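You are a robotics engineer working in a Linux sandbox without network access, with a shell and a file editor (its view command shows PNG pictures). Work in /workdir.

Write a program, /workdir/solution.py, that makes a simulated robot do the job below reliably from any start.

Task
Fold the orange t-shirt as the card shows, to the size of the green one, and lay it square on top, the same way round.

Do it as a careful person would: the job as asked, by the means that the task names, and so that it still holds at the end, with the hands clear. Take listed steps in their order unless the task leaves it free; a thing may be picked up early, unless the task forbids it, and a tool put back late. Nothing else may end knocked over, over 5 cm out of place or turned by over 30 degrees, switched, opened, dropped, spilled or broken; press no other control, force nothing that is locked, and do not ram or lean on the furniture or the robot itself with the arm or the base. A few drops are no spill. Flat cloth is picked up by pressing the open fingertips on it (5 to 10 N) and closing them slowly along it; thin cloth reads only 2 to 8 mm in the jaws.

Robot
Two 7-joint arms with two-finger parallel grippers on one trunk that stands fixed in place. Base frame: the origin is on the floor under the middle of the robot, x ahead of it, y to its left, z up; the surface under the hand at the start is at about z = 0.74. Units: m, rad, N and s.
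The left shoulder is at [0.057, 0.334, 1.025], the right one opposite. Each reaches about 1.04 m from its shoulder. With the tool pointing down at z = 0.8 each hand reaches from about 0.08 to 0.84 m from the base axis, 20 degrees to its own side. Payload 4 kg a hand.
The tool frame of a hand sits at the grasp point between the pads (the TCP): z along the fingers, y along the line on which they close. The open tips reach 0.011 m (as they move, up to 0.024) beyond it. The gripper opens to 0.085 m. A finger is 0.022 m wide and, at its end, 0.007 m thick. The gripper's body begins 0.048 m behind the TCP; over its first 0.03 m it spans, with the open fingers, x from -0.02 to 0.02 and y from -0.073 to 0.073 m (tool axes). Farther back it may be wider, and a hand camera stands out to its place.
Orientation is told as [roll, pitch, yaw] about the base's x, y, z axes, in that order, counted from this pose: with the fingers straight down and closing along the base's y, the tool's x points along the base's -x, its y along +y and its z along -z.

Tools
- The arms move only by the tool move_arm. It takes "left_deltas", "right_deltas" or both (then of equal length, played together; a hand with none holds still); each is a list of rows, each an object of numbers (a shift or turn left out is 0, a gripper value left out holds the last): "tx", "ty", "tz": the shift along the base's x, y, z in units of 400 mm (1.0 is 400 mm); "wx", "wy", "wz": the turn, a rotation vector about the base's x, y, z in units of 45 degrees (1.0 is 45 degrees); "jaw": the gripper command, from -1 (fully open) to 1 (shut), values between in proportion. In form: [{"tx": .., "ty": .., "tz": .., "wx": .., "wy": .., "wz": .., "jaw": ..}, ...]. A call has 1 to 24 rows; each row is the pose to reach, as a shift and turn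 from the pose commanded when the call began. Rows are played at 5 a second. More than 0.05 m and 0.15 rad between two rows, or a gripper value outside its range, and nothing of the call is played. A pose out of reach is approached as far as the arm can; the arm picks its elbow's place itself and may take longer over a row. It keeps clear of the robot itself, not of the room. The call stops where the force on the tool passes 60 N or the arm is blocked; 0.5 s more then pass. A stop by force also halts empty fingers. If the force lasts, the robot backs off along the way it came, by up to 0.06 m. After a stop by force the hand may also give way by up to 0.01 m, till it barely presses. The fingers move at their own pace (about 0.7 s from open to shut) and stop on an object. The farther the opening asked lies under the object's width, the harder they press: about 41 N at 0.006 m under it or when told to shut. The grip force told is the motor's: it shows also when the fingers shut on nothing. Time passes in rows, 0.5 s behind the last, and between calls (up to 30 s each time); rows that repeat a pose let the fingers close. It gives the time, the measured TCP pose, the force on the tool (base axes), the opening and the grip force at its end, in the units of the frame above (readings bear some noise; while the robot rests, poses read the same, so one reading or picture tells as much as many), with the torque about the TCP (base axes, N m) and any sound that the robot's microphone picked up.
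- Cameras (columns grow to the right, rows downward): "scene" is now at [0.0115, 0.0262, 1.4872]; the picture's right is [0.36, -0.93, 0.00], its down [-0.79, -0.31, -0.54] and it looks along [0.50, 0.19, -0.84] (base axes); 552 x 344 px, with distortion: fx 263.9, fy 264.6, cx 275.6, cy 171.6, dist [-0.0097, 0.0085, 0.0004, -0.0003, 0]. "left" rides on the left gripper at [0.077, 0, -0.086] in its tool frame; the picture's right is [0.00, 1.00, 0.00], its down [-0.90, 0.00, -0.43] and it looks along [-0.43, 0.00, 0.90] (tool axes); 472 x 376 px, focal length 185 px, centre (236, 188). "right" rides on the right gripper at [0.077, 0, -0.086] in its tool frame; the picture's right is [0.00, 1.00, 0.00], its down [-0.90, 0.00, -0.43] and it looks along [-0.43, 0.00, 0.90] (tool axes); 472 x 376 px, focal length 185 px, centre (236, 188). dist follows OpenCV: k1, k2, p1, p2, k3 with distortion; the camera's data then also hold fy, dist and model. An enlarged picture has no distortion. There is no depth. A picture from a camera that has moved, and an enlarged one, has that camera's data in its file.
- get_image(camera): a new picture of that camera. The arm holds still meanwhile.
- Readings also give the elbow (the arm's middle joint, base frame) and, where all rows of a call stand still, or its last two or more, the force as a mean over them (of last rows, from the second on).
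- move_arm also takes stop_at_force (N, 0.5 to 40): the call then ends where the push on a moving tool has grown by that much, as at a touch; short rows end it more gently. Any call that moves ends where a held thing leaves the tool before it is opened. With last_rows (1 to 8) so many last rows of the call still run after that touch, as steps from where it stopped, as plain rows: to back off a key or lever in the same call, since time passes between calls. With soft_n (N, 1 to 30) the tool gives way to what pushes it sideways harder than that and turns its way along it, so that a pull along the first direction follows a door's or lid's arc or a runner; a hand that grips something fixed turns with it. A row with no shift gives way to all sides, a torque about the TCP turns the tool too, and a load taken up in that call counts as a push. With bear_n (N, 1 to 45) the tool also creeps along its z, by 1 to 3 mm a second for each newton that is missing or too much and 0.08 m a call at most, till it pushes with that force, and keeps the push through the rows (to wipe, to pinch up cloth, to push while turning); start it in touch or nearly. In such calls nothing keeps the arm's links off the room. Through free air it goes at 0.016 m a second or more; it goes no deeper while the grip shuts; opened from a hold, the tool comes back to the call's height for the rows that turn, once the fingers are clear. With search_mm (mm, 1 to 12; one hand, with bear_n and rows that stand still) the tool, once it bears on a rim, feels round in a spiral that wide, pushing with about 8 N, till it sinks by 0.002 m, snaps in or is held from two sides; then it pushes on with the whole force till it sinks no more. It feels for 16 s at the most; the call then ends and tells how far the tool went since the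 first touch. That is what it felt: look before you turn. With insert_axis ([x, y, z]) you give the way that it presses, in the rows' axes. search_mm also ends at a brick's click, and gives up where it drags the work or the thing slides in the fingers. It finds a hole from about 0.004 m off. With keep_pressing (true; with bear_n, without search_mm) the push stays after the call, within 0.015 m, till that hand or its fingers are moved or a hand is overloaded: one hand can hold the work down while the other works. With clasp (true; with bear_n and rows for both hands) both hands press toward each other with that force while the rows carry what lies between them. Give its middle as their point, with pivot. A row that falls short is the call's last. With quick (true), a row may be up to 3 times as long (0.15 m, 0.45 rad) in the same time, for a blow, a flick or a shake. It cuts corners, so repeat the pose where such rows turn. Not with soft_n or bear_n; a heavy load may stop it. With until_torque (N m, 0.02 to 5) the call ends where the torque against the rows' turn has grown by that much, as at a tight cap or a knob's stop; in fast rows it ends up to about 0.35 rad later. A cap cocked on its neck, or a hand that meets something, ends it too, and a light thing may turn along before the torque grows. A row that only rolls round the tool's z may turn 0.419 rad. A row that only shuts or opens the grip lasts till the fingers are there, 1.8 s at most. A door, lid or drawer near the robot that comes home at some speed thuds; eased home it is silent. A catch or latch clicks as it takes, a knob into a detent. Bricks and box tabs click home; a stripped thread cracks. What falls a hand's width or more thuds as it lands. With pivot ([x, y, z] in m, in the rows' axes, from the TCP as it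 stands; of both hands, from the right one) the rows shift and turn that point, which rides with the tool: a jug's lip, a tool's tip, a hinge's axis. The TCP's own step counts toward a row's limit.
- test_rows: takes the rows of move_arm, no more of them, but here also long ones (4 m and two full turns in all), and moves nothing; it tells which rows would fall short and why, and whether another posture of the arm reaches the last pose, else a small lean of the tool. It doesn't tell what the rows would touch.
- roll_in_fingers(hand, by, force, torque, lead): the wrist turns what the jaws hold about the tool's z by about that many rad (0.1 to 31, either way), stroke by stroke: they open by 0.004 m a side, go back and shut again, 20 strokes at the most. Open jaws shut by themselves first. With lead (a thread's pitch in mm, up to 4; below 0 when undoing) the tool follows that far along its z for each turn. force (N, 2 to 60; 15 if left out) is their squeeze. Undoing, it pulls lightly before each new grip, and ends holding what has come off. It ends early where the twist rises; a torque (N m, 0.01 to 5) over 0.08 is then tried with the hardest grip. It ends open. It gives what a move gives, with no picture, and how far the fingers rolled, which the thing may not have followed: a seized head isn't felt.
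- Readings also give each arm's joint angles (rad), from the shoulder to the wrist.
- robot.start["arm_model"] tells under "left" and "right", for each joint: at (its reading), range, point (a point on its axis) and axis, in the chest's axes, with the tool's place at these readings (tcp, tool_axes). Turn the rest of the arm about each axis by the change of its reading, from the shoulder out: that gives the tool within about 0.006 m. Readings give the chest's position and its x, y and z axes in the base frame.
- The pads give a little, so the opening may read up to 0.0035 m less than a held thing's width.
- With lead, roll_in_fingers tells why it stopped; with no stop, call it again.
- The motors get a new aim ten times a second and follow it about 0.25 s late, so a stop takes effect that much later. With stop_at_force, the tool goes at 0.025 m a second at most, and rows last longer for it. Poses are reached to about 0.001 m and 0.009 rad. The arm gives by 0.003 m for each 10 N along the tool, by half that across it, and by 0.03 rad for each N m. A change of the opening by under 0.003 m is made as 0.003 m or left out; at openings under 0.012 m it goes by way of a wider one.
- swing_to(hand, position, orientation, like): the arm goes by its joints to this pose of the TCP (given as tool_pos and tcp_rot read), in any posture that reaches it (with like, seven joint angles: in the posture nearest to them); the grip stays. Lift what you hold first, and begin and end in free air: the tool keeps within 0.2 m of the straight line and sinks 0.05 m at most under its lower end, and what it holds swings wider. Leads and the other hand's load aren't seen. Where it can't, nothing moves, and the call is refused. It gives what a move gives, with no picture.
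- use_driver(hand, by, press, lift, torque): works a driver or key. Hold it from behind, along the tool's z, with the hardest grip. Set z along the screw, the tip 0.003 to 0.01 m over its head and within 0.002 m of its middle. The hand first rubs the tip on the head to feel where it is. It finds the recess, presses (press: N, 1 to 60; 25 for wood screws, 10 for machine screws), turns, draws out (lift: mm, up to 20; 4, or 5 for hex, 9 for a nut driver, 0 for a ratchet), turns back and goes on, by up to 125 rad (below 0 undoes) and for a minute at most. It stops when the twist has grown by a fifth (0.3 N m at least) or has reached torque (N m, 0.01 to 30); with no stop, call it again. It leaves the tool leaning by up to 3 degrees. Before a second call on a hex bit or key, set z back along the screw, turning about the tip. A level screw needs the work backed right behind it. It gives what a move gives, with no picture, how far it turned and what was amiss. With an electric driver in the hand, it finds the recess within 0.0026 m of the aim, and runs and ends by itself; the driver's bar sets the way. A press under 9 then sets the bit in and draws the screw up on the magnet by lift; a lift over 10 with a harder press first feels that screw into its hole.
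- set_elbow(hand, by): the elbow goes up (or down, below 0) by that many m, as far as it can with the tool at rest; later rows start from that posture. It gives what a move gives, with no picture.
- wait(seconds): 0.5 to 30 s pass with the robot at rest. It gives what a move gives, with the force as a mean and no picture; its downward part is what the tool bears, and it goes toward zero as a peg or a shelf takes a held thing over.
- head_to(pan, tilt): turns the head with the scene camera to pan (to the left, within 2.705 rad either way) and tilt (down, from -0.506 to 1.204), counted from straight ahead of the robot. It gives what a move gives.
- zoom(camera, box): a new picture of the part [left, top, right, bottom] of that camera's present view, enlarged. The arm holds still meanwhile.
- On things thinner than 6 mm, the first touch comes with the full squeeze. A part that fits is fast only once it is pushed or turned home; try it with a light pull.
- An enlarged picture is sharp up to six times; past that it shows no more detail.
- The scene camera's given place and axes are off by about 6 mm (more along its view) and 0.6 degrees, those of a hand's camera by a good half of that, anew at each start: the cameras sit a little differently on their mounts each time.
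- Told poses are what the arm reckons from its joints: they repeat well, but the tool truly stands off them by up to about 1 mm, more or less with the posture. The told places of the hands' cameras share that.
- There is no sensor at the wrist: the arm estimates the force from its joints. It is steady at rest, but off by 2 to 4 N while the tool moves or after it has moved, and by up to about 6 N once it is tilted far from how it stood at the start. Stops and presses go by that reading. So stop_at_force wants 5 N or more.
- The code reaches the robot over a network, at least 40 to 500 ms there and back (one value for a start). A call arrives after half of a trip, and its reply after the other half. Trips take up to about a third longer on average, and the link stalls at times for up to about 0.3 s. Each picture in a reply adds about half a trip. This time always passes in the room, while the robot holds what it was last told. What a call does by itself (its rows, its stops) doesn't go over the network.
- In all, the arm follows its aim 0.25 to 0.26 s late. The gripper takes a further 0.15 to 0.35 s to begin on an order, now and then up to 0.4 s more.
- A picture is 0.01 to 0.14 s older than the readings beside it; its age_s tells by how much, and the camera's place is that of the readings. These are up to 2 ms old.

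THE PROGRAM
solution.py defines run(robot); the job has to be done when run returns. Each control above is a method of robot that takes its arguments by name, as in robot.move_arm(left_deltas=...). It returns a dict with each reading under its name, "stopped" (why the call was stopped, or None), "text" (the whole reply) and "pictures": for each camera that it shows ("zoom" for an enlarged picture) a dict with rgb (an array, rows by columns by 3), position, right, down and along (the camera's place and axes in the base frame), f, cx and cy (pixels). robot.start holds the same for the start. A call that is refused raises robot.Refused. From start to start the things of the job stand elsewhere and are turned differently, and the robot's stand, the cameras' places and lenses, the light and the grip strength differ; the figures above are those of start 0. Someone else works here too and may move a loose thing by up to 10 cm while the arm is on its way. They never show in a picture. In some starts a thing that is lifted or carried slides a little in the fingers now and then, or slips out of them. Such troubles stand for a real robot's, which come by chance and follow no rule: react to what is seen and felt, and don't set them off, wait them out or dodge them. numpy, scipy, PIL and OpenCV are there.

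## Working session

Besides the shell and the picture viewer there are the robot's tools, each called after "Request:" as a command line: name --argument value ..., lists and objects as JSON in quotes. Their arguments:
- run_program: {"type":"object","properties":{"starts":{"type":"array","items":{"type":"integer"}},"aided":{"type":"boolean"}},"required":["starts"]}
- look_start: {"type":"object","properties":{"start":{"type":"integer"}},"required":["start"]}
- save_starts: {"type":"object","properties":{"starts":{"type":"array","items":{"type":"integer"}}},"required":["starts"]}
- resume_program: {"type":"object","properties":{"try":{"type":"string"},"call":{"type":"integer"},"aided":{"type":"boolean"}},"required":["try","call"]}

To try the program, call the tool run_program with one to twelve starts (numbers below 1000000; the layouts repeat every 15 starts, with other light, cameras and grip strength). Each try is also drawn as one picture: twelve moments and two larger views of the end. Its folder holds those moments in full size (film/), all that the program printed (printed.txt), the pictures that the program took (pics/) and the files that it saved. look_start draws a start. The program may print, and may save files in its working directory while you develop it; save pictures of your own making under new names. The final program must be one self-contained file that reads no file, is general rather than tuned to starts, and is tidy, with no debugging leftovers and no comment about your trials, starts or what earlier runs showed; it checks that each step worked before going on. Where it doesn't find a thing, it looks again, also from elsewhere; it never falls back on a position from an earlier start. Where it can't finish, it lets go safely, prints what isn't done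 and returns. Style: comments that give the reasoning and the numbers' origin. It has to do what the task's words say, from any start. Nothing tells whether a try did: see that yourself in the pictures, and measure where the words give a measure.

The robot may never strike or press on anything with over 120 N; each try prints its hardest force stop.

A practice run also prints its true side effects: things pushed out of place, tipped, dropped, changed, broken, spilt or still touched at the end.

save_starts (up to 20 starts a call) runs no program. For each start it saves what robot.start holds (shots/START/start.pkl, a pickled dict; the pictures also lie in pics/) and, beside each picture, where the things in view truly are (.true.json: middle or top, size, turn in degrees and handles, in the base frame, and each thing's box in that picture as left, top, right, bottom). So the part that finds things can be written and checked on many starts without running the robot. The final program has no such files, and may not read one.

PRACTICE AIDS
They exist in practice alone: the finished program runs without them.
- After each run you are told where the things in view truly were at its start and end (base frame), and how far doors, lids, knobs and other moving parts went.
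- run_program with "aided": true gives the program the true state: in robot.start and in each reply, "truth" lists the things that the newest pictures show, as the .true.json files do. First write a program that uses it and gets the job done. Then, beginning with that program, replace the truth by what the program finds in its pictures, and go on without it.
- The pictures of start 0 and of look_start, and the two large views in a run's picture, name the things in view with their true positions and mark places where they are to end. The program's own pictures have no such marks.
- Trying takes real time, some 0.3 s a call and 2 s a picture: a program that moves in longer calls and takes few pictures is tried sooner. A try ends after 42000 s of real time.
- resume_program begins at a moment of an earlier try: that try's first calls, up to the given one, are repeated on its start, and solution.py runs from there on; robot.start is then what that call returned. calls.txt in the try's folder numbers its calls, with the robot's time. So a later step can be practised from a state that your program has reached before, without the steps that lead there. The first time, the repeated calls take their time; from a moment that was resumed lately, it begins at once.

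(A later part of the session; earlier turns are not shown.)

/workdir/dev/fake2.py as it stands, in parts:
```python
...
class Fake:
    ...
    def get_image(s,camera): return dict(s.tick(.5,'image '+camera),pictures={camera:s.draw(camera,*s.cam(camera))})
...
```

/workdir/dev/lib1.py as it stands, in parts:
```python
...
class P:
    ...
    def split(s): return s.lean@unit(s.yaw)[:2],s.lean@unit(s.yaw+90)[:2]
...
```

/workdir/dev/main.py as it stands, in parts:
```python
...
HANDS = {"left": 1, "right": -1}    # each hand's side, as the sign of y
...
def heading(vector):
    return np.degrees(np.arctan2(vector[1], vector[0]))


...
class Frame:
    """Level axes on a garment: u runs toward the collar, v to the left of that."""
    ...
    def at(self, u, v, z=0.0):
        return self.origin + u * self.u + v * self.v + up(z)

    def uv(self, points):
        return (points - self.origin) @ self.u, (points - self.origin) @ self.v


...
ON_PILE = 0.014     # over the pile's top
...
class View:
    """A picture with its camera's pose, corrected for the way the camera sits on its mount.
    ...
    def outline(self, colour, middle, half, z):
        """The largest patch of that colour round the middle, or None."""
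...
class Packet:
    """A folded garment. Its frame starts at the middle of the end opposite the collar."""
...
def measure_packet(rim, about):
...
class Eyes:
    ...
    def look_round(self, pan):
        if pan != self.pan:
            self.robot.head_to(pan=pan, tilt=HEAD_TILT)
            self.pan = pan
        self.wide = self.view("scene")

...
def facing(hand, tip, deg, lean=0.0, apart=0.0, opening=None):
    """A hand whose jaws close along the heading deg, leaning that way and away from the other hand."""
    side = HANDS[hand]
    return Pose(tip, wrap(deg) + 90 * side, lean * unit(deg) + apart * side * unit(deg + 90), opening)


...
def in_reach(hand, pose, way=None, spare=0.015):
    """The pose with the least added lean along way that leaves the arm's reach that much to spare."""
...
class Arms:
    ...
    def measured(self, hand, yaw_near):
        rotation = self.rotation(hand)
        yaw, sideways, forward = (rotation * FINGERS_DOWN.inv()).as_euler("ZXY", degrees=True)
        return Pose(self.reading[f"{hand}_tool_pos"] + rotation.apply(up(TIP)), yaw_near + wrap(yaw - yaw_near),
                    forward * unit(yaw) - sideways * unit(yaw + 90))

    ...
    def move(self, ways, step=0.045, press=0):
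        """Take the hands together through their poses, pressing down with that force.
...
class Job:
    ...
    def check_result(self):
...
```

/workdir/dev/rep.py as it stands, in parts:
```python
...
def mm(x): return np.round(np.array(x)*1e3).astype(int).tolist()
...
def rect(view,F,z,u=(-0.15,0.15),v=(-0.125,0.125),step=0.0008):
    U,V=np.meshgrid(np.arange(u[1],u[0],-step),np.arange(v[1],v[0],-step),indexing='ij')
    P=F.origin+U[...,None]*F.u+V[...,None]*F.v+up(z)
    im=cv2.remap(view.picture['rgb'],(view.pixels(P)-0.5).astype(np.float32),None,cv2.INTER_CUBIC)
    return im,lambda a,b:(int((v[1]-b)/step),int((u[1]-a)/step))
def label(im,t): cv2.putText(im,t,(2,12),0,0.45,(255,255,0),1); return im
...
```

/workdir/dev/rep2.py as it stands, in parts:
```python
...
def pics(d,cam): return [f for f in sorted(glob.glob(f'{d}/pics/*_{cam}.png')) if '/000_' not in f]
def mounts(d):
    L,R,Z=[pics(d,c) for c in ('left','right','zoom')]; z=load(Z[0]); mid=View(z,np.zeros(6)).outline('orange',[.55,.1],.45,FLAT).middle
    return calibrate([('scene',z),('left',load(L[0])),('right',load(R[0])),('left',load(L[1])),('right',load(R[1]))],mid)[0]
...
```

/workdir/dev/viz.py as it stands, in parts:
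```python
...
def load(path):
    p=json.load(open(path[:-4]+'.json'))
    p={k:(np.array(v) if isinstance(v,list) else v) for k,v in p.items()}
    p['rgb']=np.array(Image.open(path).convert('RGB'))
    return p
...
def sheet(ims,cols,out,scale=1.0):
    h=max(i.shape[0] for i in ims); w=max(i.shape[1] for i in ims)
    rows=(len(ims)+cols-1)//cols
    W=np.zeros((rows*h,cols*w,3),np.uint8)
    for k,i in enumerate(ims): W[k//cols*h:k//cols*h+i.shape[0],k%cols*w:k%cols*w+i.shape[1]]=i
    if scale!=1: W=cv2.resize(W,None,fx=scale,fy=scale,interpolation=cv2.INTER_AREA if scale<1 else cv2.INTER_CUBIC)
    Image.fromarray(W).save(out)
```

Request:
run_program --starts '[568815,104821,369962,618378,860524,625460,313701,115267,531684,941531,367993,416264]'

```text
start 568815: the program ran to its end; ended at 196 s after 99 calls; force stops 0; side effects: none; picture: runs/029_start568815/film.png
truly, at the start (base frame, m): orange t-shirt middle [0.529, 0.116, 0.742], its own corners (two of the hem, then the upper outer ends) [[0.715, -0.101, 0.742], [0.383, -0.129, 0.742], [0.268, 0.209, 0.743], [0.771, 0.252, 0.743]], the middle of its top edge [0.512, 0.318, 0.742], 100% lying open; folded green t-shirt middle [0.492, -0.331, 0.78], turned -72.0 degrees; folded blue t-shirt middle [0.491, -0.324, 0.759], turned -75.0 degrees; pile board middle [0.489, -0.329, 0.744], turned -74.0 degrees
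truly, at the end (base frame, m): orange t-shirt middle [0.477, -0.333, 0.804], its own corners (two of the hem, then the upper outer ends) [[0.564, -0.269, 0.802], [0.58, -0.338, 0.797], [0.496, -0.282, 0.804], [0.514, -0.387, 0.803]], the middle of its top edge [0.586, -0.29, 0.793], 26% lying open; folded green t-shirt middle [0.492, -0.331, 0.78], turned -72.0 degrees; folded blue t-shirt middle [0.491, -0.324, 0.759], turned -75.0 degrees; pile board middle [0.489, -0.329, 0.744], turned -74.0 degrees; folding card middle [0.787, -0.369, 0.873], turned -86.0 degrees
folded and on the pile: 0.234 x 0.175 m on a pile of 0.221 x 0.181, edges within 0.010, 0.010 sticks out

start 104821: the program ran to its end; ended at 192 s after 99 calls; force stops 0; side effects: none; picture: runs/029_start104821/film.png
truly, at the start (base frame, m): orange t-shirt middle [0.53, 0.153, 0.742], its own corners (two of the hem, then the upper outer ends) [[0.381, 0.397, 0.742], [0.713, 0.372, 0.742], [0.772, 0.02, 0.743], [0.269, 0.058, 0.743]], the middle of its top edge [0.514, -0.048, 0.742], 100% lying open; folded green t-shirt middle [0.415, -0.273, 0.78], turned -106.0 degrees; folded blue t-shirt middle [0.413, -0.269, 0.759], turned -109.0 degrees; pile board middle [0.413, -0.269, 0.744], turned -107.0 degrees
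truly, at the end (base frame, m): orange t-shirt middle [0.407, -0.265, 0.804], its own corners (two of the hem, then the upper outer ends) [[0.51, -0.259, 0.799], [0.495, -0.325, 0.801], [0.454, -0.217, 0.803], [0.431, -0.315, 0.808]], the middle of its top edge [0.515, -0.288, 0.792], 25% lying open; folded green t-shirt middle [0.415, -0.273, 0.78], turned -106.0 degrees; folded blue t-shirt middle [0.413, -0.269, 0.759], turned -109.0 degrees; pile board middle [0.413, -0.269, 0.744], turned -107.0 degrees; folding card middle [0.743, -0.307, 0.873], turned -91.0 degrees
folded and on the pile: 0.231 x 0.179 m on a pile of 0.223 x 0.181, edges within 0.015, 0.007 sticks out

start 369962: the program ran to its end; ended at 184 s after 102 calls; force stops 0; side effects: none; picture: runs/029_start369962/film.png
truly, at the start (base frame, m): orange t-shirt middle [0.58, 0.203, 0.742], its own corners (two of the hem, then the upper outer ends) [[0.408, 0.431, 0.742], [0.74, 0.44, 0.742], [0.836, 0.096, 0.743], [0.331, 0.082, 0.743]], the middle of its top edge [0.586, 0.001, 0.742], 100% lying open; folded green t-shirt middle [0.486, -0.223, 0.78], turned -106.0 degrees; folded blue t-shirt middle [0.484, -0.22, 0.759], turned -109.0 degrees; pile board middle [0.484, -0.22, 0.744], turned -107.0 degrees
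truly, at the end (base frame, m): orange t-shirt middle [0.476, -0.219, 0.804], its own corners (two of the hem, then the upper outer ends) [[0.587, -0.211, 0.796], [0.555, -0.287, 0.797], [0.524, -0.172, 0.8], [0.503, -0.271, 0.81]], the middle of its top edge [0.583, -0.243, 0.793], 26% lying open; folded green t-shirt middle [0.486, -0.223, 0.78], turned -106.0 degrees; folded blue t-shirt middle [0.484, -0.22, 0.759], turned -109.0 degrees; pile board middle [0.484, -0.22, 0.744], turned -107.0 degrees; folding card middle [0.86, -0.255, 0.873], turned -94.0 degrees
folded and on the pile: 0.233 x 0.185 m on a pile of 0.223 x 0.181, edges within 0.006, 0.006 sticks out

start 618378: the program ran to its end; ended at 205 s after 99 calls; force stops 0; side effects: none; picture: runs/029_start618378/film.png
truly, at the start (base frame, m): orange t-shirt middle [0.529, 0.104, 0.742], its own corners (two of the hem, then the upper outer ends) [[0.387, 0.351, 0.742], [0.719, 0.317, 0.742], [0.769, -0.036, 0.743], [0.266, 0.015, 0.743]], the middle of its top edge [0.509, -0.098, 0.742], 100% lying open; folded green t-shirt middle [0.474, -0.307, 0.78], turned -63.0 degrees; folded blue t-shirt middle [0.471, -0.308, 0.759], turned -66.0 degrees; pile board middle [0.47, -0.305, 0.744], turned -64.0 degrees; folding card middle [0.777, -0.351, 0.873], turned -87.0 degrees
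truly, at the end (base frame, m): orange t-shirt middle [0.463, -0.311, 0.805], its own corners (two of the hem, then the upper outer ends) [[0.533, -0.216, 0.796], [0.566, -0.299, 0.8], [0.476, -0.249, 0.804], [0.518, -0.338, 0.807]], the middle of its top edge [0.559, -0.258, 0.793], 26% lying open; folded green t-shirt middle [0.474, -0.307, 0.78], turned -63.0 degrees; folded blue t-shirt middle [0.471, -0.308, 0.759], turned -66.0 degrees; pile board middle [0.47, -0.305, 0.744], turned -64.0 degrees; folding card middle [0.777, -0.351, 0.873], turned -87.0 degrees
folded and on the pile: 0.234 x 0.182 m on a pile of 0.224 x 0.183, edges within 0.009, 0.009 sticks out

start 860524: the program ran to its end; ended at 194 s after 102 calls; force stops 0; side effects: none; picture: runs/029_start860524/film.png
truly, at the start (base frame, m): orange t-shirt middle [0.53, 0.166, 0.742], its own corners (two of the hem, then the upper outer ends) [[0.712, -0.054, 0.742], [0.379, -0.077, 0.742], [0.27, 0.263, 0.743], [0.774, 0.298, 0.743]], the middle of its top edge [0.516, 0.368, 0.742], 100% lying open; folded green t-shirt middle [0.415, -0.25, 0.78], turned -112.0 degrees; folded blue t-shirt middle [0.414, -0.242, 0.759], turned -115.0 degrees; pile board middle [0.414, -0.246, 0.744], turned -113.0 degrees
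truly, at the end (base frame, m): orange t-shirt middle [0.405, -0.242, 0.804], its own corners (two of the hem, then the upper outer ends) [[0.515, -0.249, 0.797], [0.475, -0.311, 0.795], [0.447, -0.215, 0.806], [0.407, -0.309, 0.801]], the middle of its top edge [0.521, -0.271, 0.792], 27% lying open; folded green t-shirt middle [0.415, -0.25, 0.78], turned -112.0 degrees; folded blue t-shirt middle [0.413, -0.242, 0.759], turned -115.0 degrees; pile board middle [0.414, -0.246, 0.744], turned -113.0 degrees; folding card middle [0.778, -0.317, 0.873], turned -82.0 degrees
folded and on the pile: 0.235 x 0.183 m on a pile of 0.221 x 0.180, edges within 0.013, 0.011 sticks out

start 625460: the program ran to its end; ended at 197 s after 93 calls; force stops 0; side effects: none; picture: runs/029_start625460/film.png
truly, at the start (base frame, m): orange t-shirt middle [0.53, 0.116, 0.742], its own corners (two of the hem, then the upper outer ends) [[0.697, -0.115, 0.742], [0.364, -0.116, 0.742], [0.277, 0.23, 0.743], [0.782, 0.232, 0.743]], the middle of its top edge [0.529, 0.319, 0.742], 100% lying open; folded green t-shirt middle [0.417, -0.373, 0.78], turned -101.0 degrees; folded blue t-shirt middle [0.415, -0.373, 0.759], turned -104.0 degrees; pile board middle [0.414, -0.369, 0.744], turned -102.0 degrees; folding card middle [0.831, -0.363, 0.873], turned -92.0 degrees
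truly, at the end (base frame, m): orange t-shirt middle [0.396, -0.369, 0.805], its own corners (two of the hem, then the upper outer ends) [[0.504, -0.36, 0.8], [0.489, -0.422, 0.795], [0.435, -0.331, 0.807], [0.403, -0.437, 0.8]], the middle of its top edge [0.506, -0.388, 0.793], 25% lying open; folded green t-shirt middle [0.417, -0.373, 0.78], turned -101.0 degrees; folded blue t-shirt middle [0.415, -0.373, 0.759], turned -104.0 degrees; pile board middle [0.414, -0.369, 0.744], turned -102.0 degrees
folded and on the pile: 0.228 x 0.174 m on a pile of 0.223 x 0.180, edges within 0.009, 0.007 sticks out

start 313701: the program ran to its end; ended at 205 s after 105 calls; force stops 0; side effects: none; picture: runs/029_start313701/film.png
truly, at the start (base frame, m): orange t-shirt middle [0.529, 0.216, 0.742], its own corners (two of the hem, then the upper outer ends) [[0.717, 0.001, 0.742], [0.386, -0.03, 0.742], [0.267, 0.306, 0.743], [0.77, 0.354, 0.743]], the middle of its top edge [0.51, 0.418, 0.742], 100% lying open; folded green t-shirt middle [0.382, -0.214, 0.78], turned -93.0 degrees; folded blue t-shirt middle [0.38, -0.214, 0.759], turned -95.0 degrees; pile board middle [0.379, -0.211, 0.744], turned -94.0 degrees
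truly, at the end (base frame, m): orange t-shirt middle [0.368, -0.212, 0.805], its own corners (two of the hem, then the upper outer ends) [[0.476, -0.177, 0.801], [0.454, -0.263, 0.799], [0.406, -0.164, 0.807], [0.395, -0.269, 0.8]], the middle of its top edge [0.487, -0.206, 0.793], 27% lying open; folded green t-shirt middle [0.382, -0.214, 0.78], turned -93.0 degrees; folded blue t-shirt middle [0.38, -0.214, 0.759], turned -95.0 degrees; pile board middle [0.379, -0.211, 0.744], turned -94.0 degrees
folded and on the pile: 0.235 x 0.182 m on a pile of 0.220 x 0.179, edges within 0.010, 0.011 sticks out

start 115267: the program ran to its end; ended at 192 s after 105 calls; force stops 0; side effects: none; picture: runs/029_start115267/film.png
truly, at the start (base frame, m): orange t-shirt middle [0.53, 0.116, 0.742], its own corners (two of the hem, then the upper outer ends) [[0.697, -0.116, 0.742], [0.364, -0.116, 0.742], [0.278, 0.231, 0.743], [0.782, 0.231, 0.743]], the middle of its top edge [0.53, 0.319, 0.742], 100% lying open; folded green t-shirt middle [0.478, -0.302, 0.78], turned -96.0 degrees; folded blue t-shirt middle [0.477, -0.304, 0.759], turned -99.0 degrees; pile board middle [0.476, -0.298, 0.744], turned -97.0 degrees
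truly, at the end (base frame, m): orange t-shirt middle [0.462, -0.298, 0.804], its own corners (two of the hem, then the upper outer ends) [[0.558, -0.272, 0.795], [0.545, -0.359, 0.795], [0.519, -0.242, 0.81], [0.49, -0.354, 0.802]], the middle of its top edge [0.581, -0.3, 0.792], 26% lying open; folded green t-shirt middle [0.478, -0.302, 0.78], turned -96.0 degrees; folded blue t-shirt middle [0.477, -0.304, 0.759], turned -99.0 degrees; pile board middle [0.476, -0.298, 0.744], turned -97.0 degrees; folding card middle [0.779, -0.354, 0.873], turned -91.0 degrees
folded and on the pile: 0.238 x 0.179 m on a pile of 0.222 x 0.180, edges within 0.012, 0.015 sticks out

start 531684: the program ran to its end; ended at 177 s after 102 calls; force stops 0; side effects: none; picture: runs/029_start531684/film.png
truly, at the start (base frame, m): orange t-shirt middle [0.529, 0.116, 0.742], its own corners (two of the hem, then the upper outer ends) [[0.717, -0.099, 0.742], [0.386, -0.13, 0.742], [0.267, 0.207, 0.743], [0.77, 0.254, 0.743]], the middle of its top edge [0.51, 0.318, 0.742], 100% lying open; folded green t-shirt middle [0.463, -0.295, 0.78], turned -93.0 degrees; folded blue t-shirt middle [0.461, -0.296, 0.759], turned -96.0 degrees; pile board middle [0.46, -0.292, 0.744], turned -95.0 degrees
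truly, at the end (base frame, m): orange t-shirt middle [0.452, -0.293, 0.806], its own corners (two of the hem, then the upper outer ends) [[0.558, -0.256, 0.805], [0.539, -0.333, 0.796], [0.483, -0.246, 0.804], [0.467, -0.35, 0.816]], the middle of its top edge [0.567, -0.287, 0.794], 25% lying open; folded green t-shirt middle [0.463, -0.295, 0.78], turned -93.0 degrees; folded blue t-shirt middle [0.461, -0.296, 0.759], turned -96.0 degrees; pile board middle [0.46, -0.292, 0.744], turned -95.0 degrees; folding card middle [0.796, -0.352, 0.873], turned -92.0 degrees
folded and on the pile: 0.228 x 0.175 m on a pile of 0.220 x 0.179, edges within 0.014, 0.005 sticks out

start 941531: the program ran to its end; ended at 196 s after 99 calls; force stops 0; side effects: none; picture: runs/029_start941531/film.png
truly, at the start (base frame, m): orange t-shirt middle [0.53, 0.166, 0.742], its own corners (two of the hem, then the upper outer ends) [[0.694, -0.067, 0.742], [0.361, -0.064, 0.742], [0.279, 0.284, 0.743], [0.784, 0.278, 0.743]], the middle of its top edge [0.532, 0.369, 0.742], 100% lying open; folded green t-shirt middle [0.44, -0.262, 0.78], turned -96.0 degrees; folded blue t-shirt middle [0.439, -0.264, 0.759], turned -99.0 degrees; pile board middle [0.438, -0.258, 0.744], turned -98.0 degrees; folding card middle [0.754, -0.308, 0.873], turned -90.0 degrees
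truly, at the end (base frame, m): orange t-shirt middle [0.442, -0.264, 0.805], its own corners (two of the hem, then the upper outer ends) [[0.54, -0.23, 0.801], [0.521, -0.316, 0.795], [0.48, -0.223, 0.807], [0.47, -0.326, 0.811]], the middle of its top edge [0.558, -0.271, 0.784], 26% lying open; folded green t-shirt middle [0.44, -0.262, 0.78], turned -96.0 degrees; folded blue t-shirt middle [0.439, -0.264, 0.759], turned -99.0 degrees; pile board middle [0.438, -0.258, 0.744], turned -98.0 degrees; folding card middle [0.754, -0.308, 0.873], turned -90.0 degrees
folded and on the pile: 0.225 x 0.179 m on a pile of 0.220 x 0.178, edges within 0.013, 0.004 sticks out

start 367993: the program ran to its end; ended at 204 s after 106 calls; force stops 0; side effects: none; picture: runs/029_start367993/film.png
truly, at the start (base frame, m): orange t-shirt middle [0.53, 0.116, 0.742], its own corners (two of the hem, then the upper outer ends) [[0.697, -0.116, 0.742], [0.364, -0.116, 0.742], [0.278, 0.231, 0.743], [0.782, 0.231, 0.743]], the middle of its top edge [0.53, 0.319, 0.742], 100% lying open; folded green t-shirt middle [0.496, -0.359, 0.78], turned -103.0 degrees; folded blue t-shirt middle [0.495, -0.358, 0.759], turned -105.0 degrees; pile board middle [0.494, -0.355, 0.744], turned -104.0 degrees
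truly, at the end (base frame, m): orange t-shirt middle [0.479, -0.355, 0.805], its own corners (two of the hem, then the upper outer ends) [[0.581, -0.317, 0.796], [0.556, -0.408, 0.801], [0.545, -0.319, 0.81], [0.492, -0.417, 0.807]], the middle of its top edge [0.601, -0.372, 0.792], 27% lying open; folded green t-shirt middle [0.496, -0.359, 0.78], turned -103.0 degrees; folded blue t-shirt middle [0.495, -0.358, 0.759], turned -105.0 degrees; pile board middle [0.494, -0.355, 0.744], turned -104.0 degrees; folding card middle [0.809, -0.366, 0.873], turned -98.0 degrees
folded and on the pile: 0.238 x 0.183 m on a pile of 0.222 x 0.181, edges within 0.013, 0.006 sticks out

start 416264: the program ran to its end; ended at 190 s after 99 calls; force stops 0; side effects: none; picture: runs/029_start416264/film.png
truly, at the start (base frame, m): orange t-shirt middle [0.53, 0.103, 0.742], its own corners (two of the hem, then the upper outer ends) [[0.383, 0.348, 0.742], [0.715, 0.321, 0.742], [0.772, -0.032, 0.743], [0.269, 0.01, 0.743]], the middle of its top edge [0.513, -0.098, 0.742], 100% lying open; folded green t-shirt middle [0.41, -0.3, 0.78], turned -72.0 degrees; folded blue t-shirt middle [0.408, -0.294, 0.759], turned -74.0 degrees; pile board middle [0.407, -0.298, 0.744], turned -73.0 degrees
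truly, at the end (base frame, m): orange t-shirt middle [0.4, -0.302, 0.806], its own corners (two of the hem, then the upper outer ends) [[0.488, -0.241, 0.8], [0.506, -0.302, 0.802], [0.397, -0.237, 0.801], [0.437, -0.331, 0.819]], the middle of its top edge [0.509, -0.266, 0.792], 24% lying open; folded green t-shirt middle [0.41, -0.3, 0.78], turned -72.0 degrees; folded blue t-shirt middle [0.408, -0.294, 0.759], turned -74.0 degrees; pile board middle [0.407, -0.298, 0.744], turned -73.0 degrees; folding card middle [0.763, -0.371, 0.873], turned -84.0 degrees
folded and on the pile: 0.228 x 0.170 m on a pile of 0.222 x 0.181, edges within 0.016, 0.003 sticks out
```

```bash
cd /workdir/dev; cat > truth_029.txt <<'E'
568815 0.492 -0.331 -72 0.586 -0.29 0.477 -0.333
104821 0.415 -0.273 -106 0.515 -0.288 0.407 -0.265
369962 0.486 -0.223 -106 0.583 -0.243 0.476 -0.219
618378 0.474 -0.307 -63 0.559 -0.258 0.463 -0.311
860524 0.415 -0.25 -112 0.521 -0.271 0.405 -0.242
625460 0.417 -0.373 -101 0.506 -0.388 0.396 -0.369
313701 0.382 -0.214 -93 0.487 -0.206 0.368 -0.212
115267 0.478 -0.302 -96 0.581 -0.3 0.462 -0.298
531684 0.463 -0.295 -93 0.567 -0.287 0.452 -0.293
941531 0.44 -0.262 -96 0.558 -0.271 0.442 -0.264
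367993 0.496 -0.359 -103 0.601 -0.372 0.479 -0.355
416264 0.41 -0.3 -72 0.509 -0.266 0.4 -0.302
E
python rep2.py 029
```

```text
568815 neck [102, 10] mid [-15, 3] | u [-120, 112] v [-93, 95] box [232, 189] LW [231, 172] out 10 ang -0.8 fill 0.86
104821 neck [100, 13] mid [-10, 5] | u [-115, 115] v [-86, 104] box [230, 190] LW [225, 174] out 7 ang 3.9 fill 0.86
369962 neck [99, 8] mid [-11, 1] | u [-116, 114] v [-91, 101] box [230, 192] LW [228, 182] out 5 ang 0.7 fill 0.88
618378 neck [98, 5] mid [-12, 1] | u [-119, 111] v [-94, 101] box [230, 195] LW [228, 178] out 9 ang 0.0 fill 0.88
860524 neck [106, 20] mid [-12, 4] | u [-116, 119] v [-98, 100] box [235, 199] LW [232, 180] out 10 ang -1.3 fill 0.84
625460 neck [90, 2] mid [-21, 0] | u [-122, 106] v [-90, 93] box [228, 183] LW [226, 171] out 7 ang 0.3 fill 0.88
313701 neck [104, 13] mid [-14, 1] | u [-119, 115] v [-98, 102] box [234, 200] LW [233, 186] out 8 ang -0.5 fill 0.85
115267 neck [102, 13] mid [-16, 2] | u [-126, 117] v [-100, 100] box [243, 201] LW [235, 176] out 14 ang 0.5 fill 0.81
531684 neck [103, 13] mid [-11, 1] | u [-116, 119] v [-90, 98] box [236, 188] LW [228, 175] out 5 ang 4.2 fill 0.86
941531 neck [118, 3] mid [2, -2] | u [-108, 118] v [-92, 95] box [226, 186] LW [224, 179] out 4 ang 1.4 fill 0.91
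367993 neck [105, 11] mid [-17, 0] | u [-128, 117] v [-89, 100] box [245, 189] LW [235, 180] out 5 ang 2.3 fill 0.87
416264 neck [105, 2] mid [-10, 1] | u [-113, 110] v [-86, 93] box [223, 179] LW [223, 167] out 3 ang 3.2 fill 0.88
```

View /tmp/a.png

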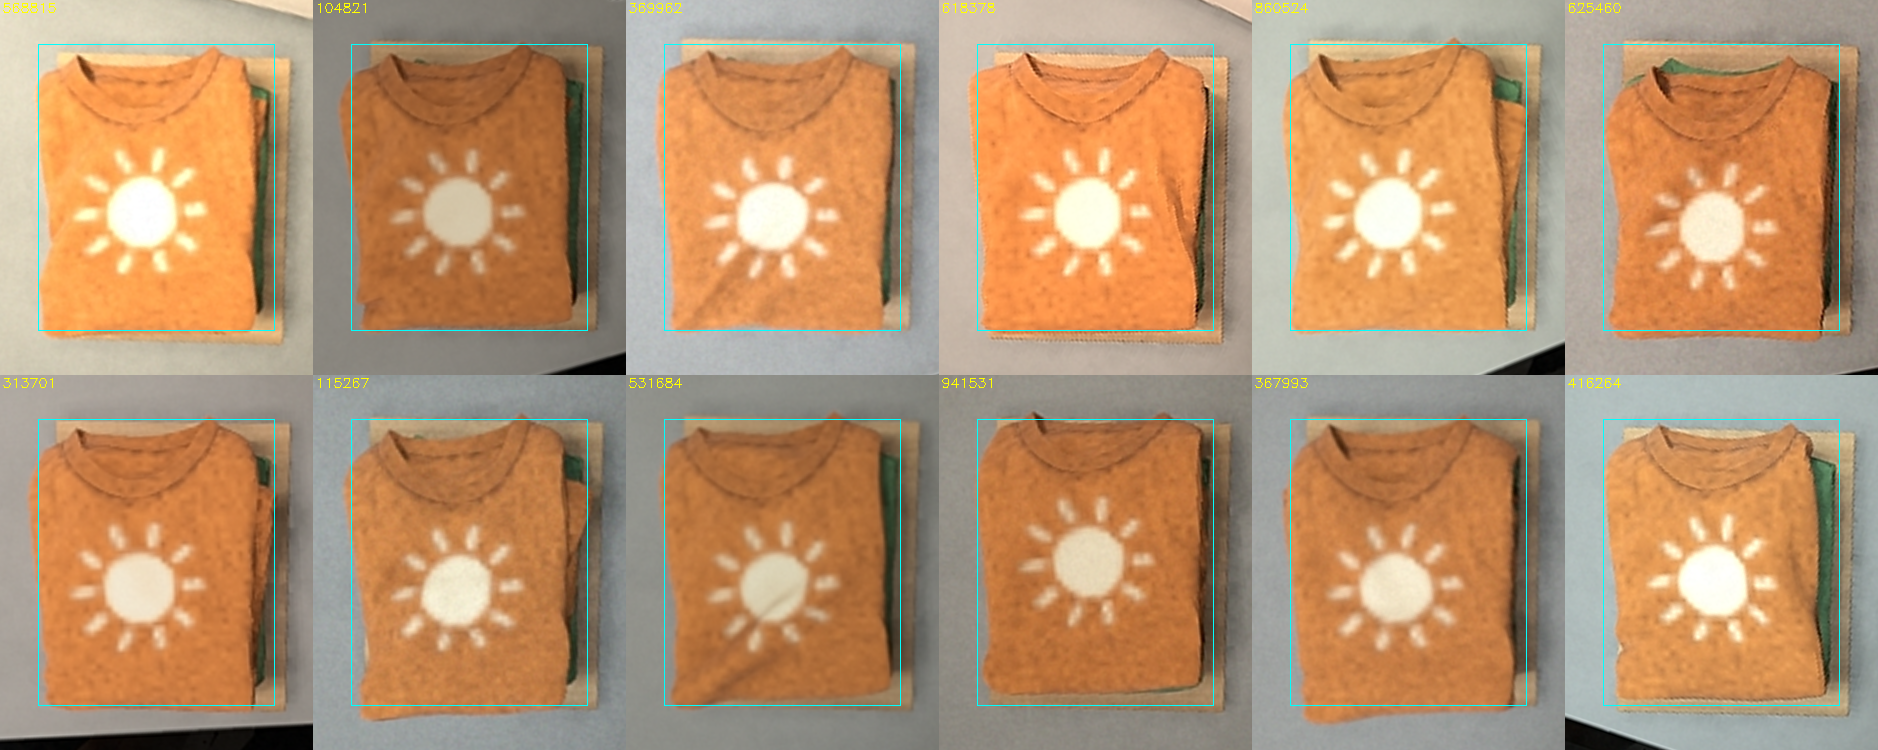

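```bash
cd /workdir/dev; cat > shear.py <<'E'
import re,json,glob,sys,numpy as np
from main import *
R={1:[],-1:[]}
for pre in sys.argv[1].split(','):
  for d in sorted(glob.glob(f'/workdir/runs/{pre}_start*'),key=lambda s:int(s.split('start')[1])):
    if d[-10:] in('027_start7','028_start5'): continue
    t=open(d+'/log.txt').read()
    T=[(m[1],json.loads(m[2])) for m in re.finditer(r'TRUTH (\w+) (\{.*\})',t)]
    o0=T[0][1]['o']; side=int(np.sign(o0['neck'][1]-o0['centre'][1]))
    ip=[i for i,(tag,x) in enumerate(T) if tag=='pinch']; P=T[ip[-1]][1]; K=[x for tag,x in T[:ip[3]] if tag=='look'][-1]
    H=[x for tag,x in T if tag=='hung'][0]; L=[x for tag,x in T if tag=='laid']; g=T[-1][1]['g']; F=Frame(g['centre'],g['yaw']+90)
    def fr(x): tips=np.array(x['tips']); return Frame(tips.mean(0),heading(tips[0]-tips[1])-90)
    def nh(G,o): return [G.uv(np.array(o['neck']))[1]*1e3, np.mean([G.uv(np.array(c))[1] for c in o['own_corners'][:2]])*1e3]
    row=nh(fr(P),K['o'])+nh(fr(H),H['o'])+(nh(F,L[0]['o']) if L else [np.nan]*2)+nh(F,T[-1][1]['o'])+[fr(P).origin[1]*1e3-np.mean(np.array(K['o']['corners'])[:,1])*1e3, F.uv(fr(H).origin)[1]*1e3]
    R[side].append(row)
    if len(sys.argv)>2: print(d[-11:],side,np.round(row))
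print('side | table neck hem | hung neck hem | laid neck hem | end neck hem | grip off, hold off')
for s,r in R.items():
    r=np.array(r); print(s,len(r),'mean',np.round(np.nanmean(r,0),1)); print('      sd',np.round(np.nanstd(r,0),1)); sh=r[:,0:8:2]-r[:,1:8:2]; print('      shear',np.round(np.nanmean(sh,0),1),np.round(np.nanstd(sh,0),1))
E
python shear.py 026,027,028
```

```text
side | table neck hem | hung neck hem | laid neck hem | end neck hem | grip off, hold off
1 22 mean [ 3.1 -2.   1.7 -1.6  6.5  0.8  7.7  2.1  4.4  3.3]
      sd [3.1 3.4 7.2 3.6 9.  4.1 7.2 5.6 1.7 1. ]
      shear [5.1 3.3 5.7 5.6] [4.  6.3 7.5 8.4]
-1 12 mean [-1.4  1.4  2.4  0.8  7.6  6.1  0.9  1.4  2.3  5.1]
      sd [2.6 3.1 8.5 3.5 9.9 3.  3.7 4.3 1.8 0.8]
      shear [-2.7  1.6  1.5 -0.5] [4.4 6.9 8.7 7. ]
```

```bash
cd /workdir/dev; python - <<'E'
import numpy as np
r=np.load('/tmp/fp.npy'); ok=np.abs(r[:,6])<30; r=r[ok]
eL,sL,eR,sR,wL,wR,sk,nl,hL,hR=r.T
for name,x in dict(edge=eL-eR,side=sL-sR,w=wL-wR,hem=hL-hR,mean=eL+eR).items():
    print(name,'mean %.1f sd %.1f'%(x.mean(),x.std()),'corr skew %.2f slope %.2f'%(np.corrcoef(x,sk)[0,1],np.polyfit(x,sk,1)[0]),'corr hem %.2f'%np.corrcoef(x,hL-hR)[0,1], 'corr |skew| %.2f'%np.corrcoef(x,np.abs(sk-2))[0,1])
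print(sk.std())
E
cat > grn.py <<'E'
from rep2 import *
for row in open('/workdir/dev/truth_029.txt').read().strip().split('\n'):
    n,*t=row.split(); t=list(map(float,t)); d=f'/workdir/runs/029_start{n}'; M=mounts(d); F=Frame(t[:2],t[2]+90)
    v=View(load(pics(d,'right')[2]),M['right']); rim=v.outline('green',F.origin,0.2,0.784); pk=measure_packet(rim,F.deg); u,w=F.uv(rim.points)
    print(n,'u',mm([u.min(),u.max()]),'v',mm([w.min(),w.max()]),'origin',mm(F.uv(pk.frame.origin)),'tip',mm(F.uv(pk.frame.at(.2,0))),'out',mm(pk.stick_out),'fill %.2f'%(cv2.contourArea(np.float32(np.c_[u,w]))/np.ptp(u)/np.ptp(w)))
E
python grn.py
```

```text
edge mean 0.2 sd 2.9 corr skew -0.19 slope -0.49 corr hem 0.13 corr |skew| 0.18
side mean -2.7 sd 1.4 corr skew 0.52 slope 2.89 corr hem -0.22 corr |skew| -0.06
w mean -0.1 sd 0.6 corr skew 0.35 slope 4.23 corr hem -0.23 corr |skew| 0.21
hem mean 4.0 sd 4.7 corr skew -0.52 slope -0.84 corr hem 1.00 corr |skew| 0.20
mean mean -5.9 sd 5.3 corr skew -0.05 slope -0.08 corr hem -0.03 corr |skew| 0.06
7.6886152977748585
568815 u [-112, 105] v [-91, 92] origin [-111, 0] tip [89, 1] out 3 fill 0.91
104821 u [-109, 107] v [-91, 92] origin [-108, 0] tip [92, 2] out 4 fill 0.91
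369962 u [-109, 109] v [-90, 93] origin [-108, -1] tip [92, 2] out 3 fill 0.91
618378 u [-111, 107] v [-91, 93] origin [-110, -1] tip [90, 2] out 3 fill 0.91
860524 u [-110, 107] v [-90, 92] origin [-109, -1] tip [91, 2] out 3 fill 0.91
625460 u [-111, 108] v [-93, 91] origin [-110, -1] tip [90, 0] out 3 fill 0.91
313701 u [-110, 108] v [-91, 92] origin [-109, -2] tip [91, 1] out 4 fill 0.90
115267 u [-109, 108] v [-90, 92] origin [-109, -1] tip [91, 2] out 4 fill 0.91
531684 u [-110, 109] v [-92, 91] origin [-109, -2] tip [91, 0] out 3 fill 0.91
941531 u [-112, 107] v [-91, 92] origin [-111, 0] tip [89, 1] out 3 fill 0.91
367993 u [-110, 109] v [-89, 95] origin [-108, 0] tip [91, 4] out 3 fill 0.91
416264 u [-111, 105] v [-91, 91] origin [-110, -2] tip [90, 1] out 3 fill 0.91
```

```bash
cd /workdir/dev; cmp main_029.py ../solution.py && echo same; cat mkres3.py; cat res3.py | head -40; tail -8 ../runs/029_start115267/calls.txt
```

```text
same
import sys,os,pickle,base64
from rep2 import *
pre,n,V,*extra=sys.argv[1:]; d=f'/workdir/runs/{pre}_start{n}'; c=f'/tmp/state_{pre}_{n}.pkl'
if not os.path.exists(c):
    M=mounts(d); above=View(load(pics(d,'right')[2]),M['right']); scene=View(load(pics(d,'zoom')[3]),M['scene'])
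    mid=above.outline('green',[.45,-.3],.3,.78).middle; top=top_height(scene,above,mid); rim=above.outline('green',mid,.2,top-.006); P=measure_packet(rim,folded_collar_heading(rim))
    pickle.dump(dict(mounts=M,frame=(P.frame.origin,P.frame.deg),size=(P.length,P.width),top=top),open(c,'wb')); print(top,P.frame.origin,P.frame.deg,P.length,P.width)
open('/workdir/solution.py','w').write(''.join(open(f).read() for f in ['main.py',*extra,'res3.py'])+f'\nSTATE={base64.b64encode(open(c,"rb").read())!r}\nV=dict({V})\n')

# ======================= resume harness: from hanging over the pile =======================
import pickle as _p, base64 as _b, json as _j
def mm(x): return np.round(np.array(x) * 1e3).astype(int).tolist()
def laying_down(self, turn):
    line = Frame(self.pile.frame.at(V.get('inside', LAY_INSIDE), 0), self.pile.frame.deg + turn)
    draw = V.get('draw', 0); el = V.get('lean', 0); l0 = V.get('lean0', LAY_LEAN)
    run = self.pile.length + V.get('beyond', LAY_BEYOND) - LAY_INSIDE
    high, low = self.pile_top + self.pile.length + CLEARANCE, self.pile_top + V.get('h', LAY_HEIGHT)
    ready = high - V.get('sink', 0.04)
    holds = [np.r_[line.at(run + draw, 0, high + (ready - high) * t), line.deg, l0] for t in (0, *eased(4))]
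    for t in eased(18):
        bow = V.get('bow', 0.3) * t * (1 - t)
        holds.append(np.r_[line.at(draw + run * (1 - t - bow), 0, low + (ready - low) * (1 - t + bow)), line.deg, l0 * (1 - t) + el * t])
    if draw: holds += [np.r_[line.at(draw * (1 - t), 0, low), line.deg, el] for t in eased(4)]
    return holds
def run(robot):
    G = globals(); G.update({k: x for k, x in V.items() if k.isupper()}); print(V)
    job = Job(robot); S = _p.loads(_b.b64decode(STATE)); A = job.arms; E = job.eyes
    E.mounts = S['mounts']; job.pile = Packet(Frame(*S['frame']), *S['size'], 0); job.pile_top = S['top']
    A.pose = {h: A.measured(h, 90 * s) for h, s in HANDS.items()}
    E.pan = 0.0; E.look_round(0.0); P = job.pile; F = Frame(P.frame.at(P.length / 2, 0), P.frame.deg)
    f = lambda Q: mm(np.r_[np.array(F.uv(np.array(Q))), Q[2] - job.pile_top])
    def shot(tag, pics=True):
        mid = np.mean([p.tip for p in A.pose.values()], 0)
        if pics: robot.get_image(camera='left')
        r = robot.get_image(camera='right'); o = next((t for t in r['truth'] if t['name'].startswith('orange')), None)
        if o: print(tag, 'hands', f(mid), 'neck', f(o['neck']), 'hem', *map(f, o['own_corners'][:2]), 'slv', *map(f, o['own_corners'][2:]), 'top', o['top_z'])
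        if pics: E.zoom(np.r_[(mid[:2] + F.origin[:2]) / 2, (mid[2] + job.pile_top) / 2], 0.55)
    hold = np.r_[np.mean([p.tip for p in A.pose.values()], 0), P.frame.deg, LAY_LEAN]
    if 'before' in V: hold = G[V['before']](job, hold)
    above, *holds = laying_down(job, V.get('turn', 0))
    if np.linalg.norm(above[:3] - hold[:3]) > 0.004: job.convey(hold, above)
    last = 0
    for k in V.get('stops', []):
        if k > last: A.move(job.ways_of(holds[last:k]))
        last = k; shot(k)
    A.move(job.ways_of(holds[last:])); shot('laid')
    A.release(HANDS, -P.frame.u, wipe=V.get('wipe', LAY_INSIDE + OFF_EDGE), rise=V.get('rise', -0.008))
    try: job.check_result()
98 181.1 s move_arm
99 181.3 s get_image
100 181.7 s get_image
101 184.7 s move_arm
102 185.9 s move_arm
103 189.7 s move_arm
104 191.9 s move_arm
105 192.1 s get_image
```

```bash
cd /workdir/dev; cat > res4.py <<'E'

# ======================= resume harness: from the end =======================
import pickle as _p, base64 as _b
def mm(x): return np.round(np.array(x) * 1e3).astype(int).tolist()
def tuck(self, at, over, opening, z, apart):
    pile = self.pile
    ways = {}
    for hand, side in HANDS.items():
        out = pile.width / 2 + 0.011
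        ways[hand] = [in_reach(hand, facing(hand, pile.frame.at(at * pile.length, side * (out + v), self.pile_top + z + h), pile.frame.deg, 0, apart, opening), pile.frame.u)
                      for v, h in ((0.03, 0.12), (0.03, 0), (-over, 0), (-over, 0), (0.015, 0), (0.02, 0.05))]
    self.arms.move({h: w[:2] for h, w in ways.items()})
    self.arms.move({h: w[2:] for h, w in ways.items()}, step=0.008)
def run(robot):
    job = Job(robot); S = _p.loads(_b.b64decode(STATE)); A = job.arms; E = job.eyes
    E.mounts = S['mounts']; job.pile = Packet(Frame(*S['frame']), *S['size'], 0, 0.205); job.pile_top = S['top']
    A.pose = {h: A.measured(h, 90 * s) for h, s in HANDS.items()}
    P = job.pile; F = Frame(P.frame.at(P.length / 2, 0), P.frame.deg); E.pan = 0.0; E.look_round(0.0)
    f = lambda Q: mm(np.r_[np.array(F.uv(np.array(Q))), Q[2] - job.pile_top])
    def shot(tag):
        r = robot.get_image(camera='right'); o = next((t for t in r['truth'] if t['name'].startswith('orange')), None)
        rim = View(r['pictures']['right'], E.mounts['right']).outline('orange', F.origin, 0.22, job.pile_top + ON_PILE); u, v = F.uv(rim.points)
        print(tag, 'neck', f(o['neck']), 'hem', *map(f, o['own_corners'][:2]), 'top', o['top_z'], 'v', mm([v.min(), v.max()]))
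    shot('before')
    for args in V['tucks']:
        tuck(job, *args)
        try: job.check_result()
        except Trouble as t: print('TROUBLE', t)
        shot(args)
E
sed 's/res3.py/res4.py/' mkres3.py > mkres4.py
cat > vres4.py <<'E'
from rep2 import *
import pickle
ims=[]
for a in sys.argv[1:]:
    d,st=a.split(':'); S=pickle.load(open(f'/tmp/state_{st}.pkl','rb')); F=Frame(Frame(*S['frame']).at(S['size'][0]/2,0),S['frame'][1])
    fs=[f for f in sorted(glob.glob(f'/workdir/runs/{d}/pics/*_right.png'))]; print(len(fs))
    for f in fs[-1::-2][:4][::-1]:
        im,px=rect(View(load(f),S['mounts']['right']),F,0.803); cv2.rectangle(im,px(.1145,.0945),px(-.1145,-.0945),(0,255,255),1); ims.append(label(im,os.path.basename(f)))
sheet(ims,4,'/tmp/a.png')
E
python mkres4.py 029 115267 "tucks=[(0.72,0.0,0.045,0.004,10),(0.72,0.005,0.045,0.004,10),(0.72,0.010,0.045,0.004,10)]"
```

```text
0.784 [ 0.36815794 -0.28941135  0.        ] -5.322854039475861 0.22141011005606642 0.1797727358741391
```

Request:
resume_program --try "029_start115267" --call 105 --aided true

```text
start 115267: the program ran to its end; ended at 237 s after 23 calls; force stops 0; side effects: none; picture: runs/030_start115267/film.png
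truly, at the start (base frame, m): orange t-shirt middle [0.53, 0.116, 0.742], its own corners (two of the hem, then the upper outer ends) [[0.697, -0.116, 0.742], [0.364, -0.116, 0.742], [0.278, 0.231, 0.743], [0.782, 0.231, 0.743]], the middle of its top edge [0.53, 0.319, 0.742], 100% lying open; folded green t-shirt middle [0.478, -0.302, 0.78], turned -96.0 degrees; folded blue t-shirt middle [0.477, -0.304, 0.759], turned -99.0 degrees; pile board middle [0.476, -0.298, 0.744], turned -97.0 degrees
truly, at the end (base frame, m): orange t-shirt middle [0.462, -0.298, 0.804], its own corners (two of the hem, then the upper outer ends) [[0.558, -0.272, 0.795], [0.545, -0.359, 0.795], [0.519, -0.242, 0.81], [0.49, -0.354, 0.802]], the middle of its top edge [0.581, -0.299, 0.792], 26% lying open; folded green t-shirt middle [0.478, -0.302, 0.78], turned -96.0 degrees; folded blue t-shirt middle [0.477, -0.303, 0.759], turned -98.0 degrees; pile board middle [0.476, -0.298, 0.744], turned -97.0 degrees; folding card middle [0.779, -0.354, 0.873], turned -91.0 degrees
before neck [102, 9, 8] hem [77, 35, 11] [72, -53, 11] top 0.827 v [-103, 100]
TROUBLE 0.239 x 0.179 m on a pile of 0.221 x 0.180, edges within 0.013, 0.016 sticks out
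(0.72, 0.0, 0.045, 0.004, 10) neck [102, 9, 8] hem [77, 35, 11] [72, -53, 11] top 0.827 v [-103, 100]
TROUBLE 0.239 x 0.177 m on a pile of 0.221 x 0.180, edges within 0.012, 0.016 sticks out
(0.72, 0.005, 0.045, 0.004, 10) neck [102, 9, 8] hem [77, 35, 11] [72, -53, 11] top 0.827 v [-103, 100]
TROUBLE 0.239 x 0.177 m on a pile of 0.221 x 0.180, edges within 0.013, 0.017 sticks out
(0.72, 0.01, 0.045, 0.004, 10) neck [102, 10, 8] hem [77, 35, 11] [72, -53, 11] top 0.827 v [-103, 100]
```

```bash
cd /workdir/dev; cp main_029.py ../solution.py; ls ../runs/030_start115267/film; tail -25 ../runs/030_start115267/calls.txt | tr '\n' ';'; python vres4.py 030_start115267:029_115267
```

```text
00_0s.png
01_28s.png
02_56s.png
03_68s.png
04_87s.png
05_97s.png
06_119s.png
07_135s.png
08_162s.png
09_185s.png
10_216s.png
11_237s.png
104 191.9 s move_arm;105 192.1 s get_image;106 192.4 s get_image;107 192.8 s get_image;108 196.6 s move_arm;109 200.9 s move_arm;110 202.1 s move_arm;111 205.0 s move_arm;112 206.3 s move_arm;113 206.6 s get_image;114 207.0 s get_image;115 211.4 s move_arm;116 216.1 s move_arm;117 217.2 s move_arm;118 220.2 s move_arm;119 221.7 s move_arm;120 221.9 s get_image;121 222.3 s get_image;122 226.0 s move_arm;123 230.1 s move_arm;124 231.2 s move_arm;125 234.2 s move_arm;126 235.7 s move_arm;127 235.9 s get_image;128 236.3 s get_image;8
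```

View /tmp/a.png

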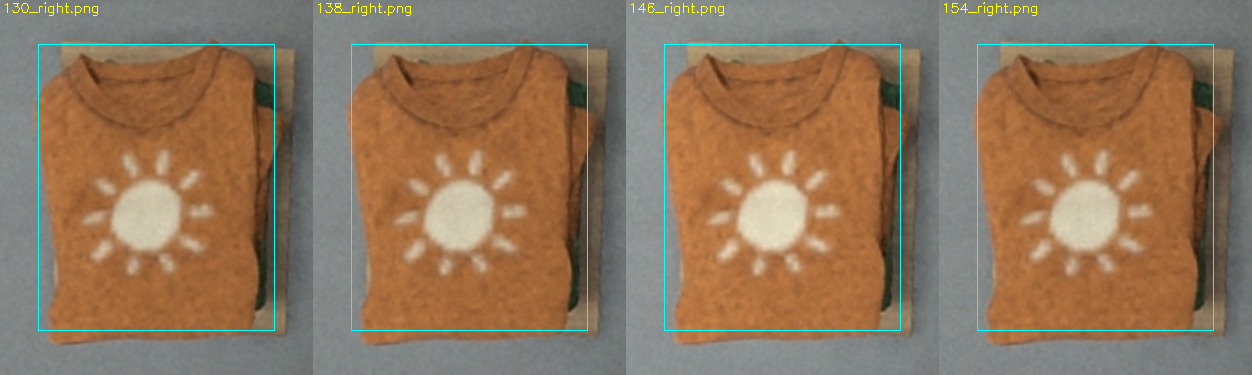

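```bash
cd /workdir/dev; python mkres4.py 029 115267 "tucks=[(0.76,0.008,0.013,0.008,10),(0.76,0.018,0.013,0.008,15),(0.76,0.028,0.013,0.010,20)]"
```

```text
(no output)
```

Request:
resume_program --try "029_start115267" --call 105 --aided true

```text
start 115267: the program ran to its end; ended at 241 s after 23 calls; force stops 0; side effects: none; picture: runs/031_start115267/film.png
truly, at the start (base frame, m): orange t-shirt middle [0.53, 0.116, 0.742], its own corners (two of the hem, then the upper outer ends) [[0.697, -0.116, 0.742], [0.364, -0.116, 0.742], [0.278, 0.231, 0.743], [0.782, 0.231, 0.743]], the middle of its top edge [0.53, 0.319, 0.742], 100% lying open; folded green t-shirt middle [0.478, -0.302, 0.78], turned -96.0 degrees; folded blue t-shirt middle [0.477, -0.304, 0.759], turned -99.0 degrees; pile board middle [0.476, -0.298, 0.744], turned -97.0 degrees
truly, at the end (base frame, m): orange t-shirt middle [0.462, -0.298, 0.805], its own corners (two of the hem, then the upper outer ends) [[0.557, -0.274, 0.795], [0.544, -0.358, 0.796], [0.518, -0.243, 0.813], [0.489, -0.354, 0.802]], the middle of its top edge [0.58, -0.302, 0.792], 26% lying open; folded green t-shirt middle [0.478, -0.302, 0.78], turned -96.0 degrees; folded blue t-shirt middle [0.476, -0.304, 0.759], turned -99.0 degrees; pile board middle [0.476, -0.298, 0.744], turned -97.0 degrees; folding card middle [0.779, -0.354, 0.873], turned -91.0 degrees
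before neck [102, 9, 8] hem [77, 35, 11] [72, -53, 11] top 0.827 v [-103, 100]
folded and on the pile: 0.238 x 0.179 m on a pile of 0.221 x 0.180, edges within 0.013, 0.008 sticks out
(0.76, 0.008, 0.013, 0.008, 10) neck [102, 9, 8] hem [77, 35, 11] [72, -53, 11] top 0.827 v [-96, 99]
folded and on the pile: 0.237 x 0.179 m on a pile of 0.221 x 0.180, edges within 0.012, 0.006 sticks out
(0.76, 0.018, 0.013, 0.008, 15) neck [101, 10, 8] hem [77, 36, 11] [71, -52, 11] top 0.827 v [-93, 97]
folded and on the pile: 0.237 x 0.174 m on a pile of 0.221 x 0.180, edges within 0.013, 0.007 sticks out
(0.76, 0.028, 0.013, 0.01, 20) neck [101, 7, 8] hem [76, 33, 11] [71, -52, 12] top 0.827 v [-92, 93]
```

```bash
cd /workdir/dev; cp main_029.py ../solution.py; python vres4.py 031_start115267:029_115267
```

```text
8
```

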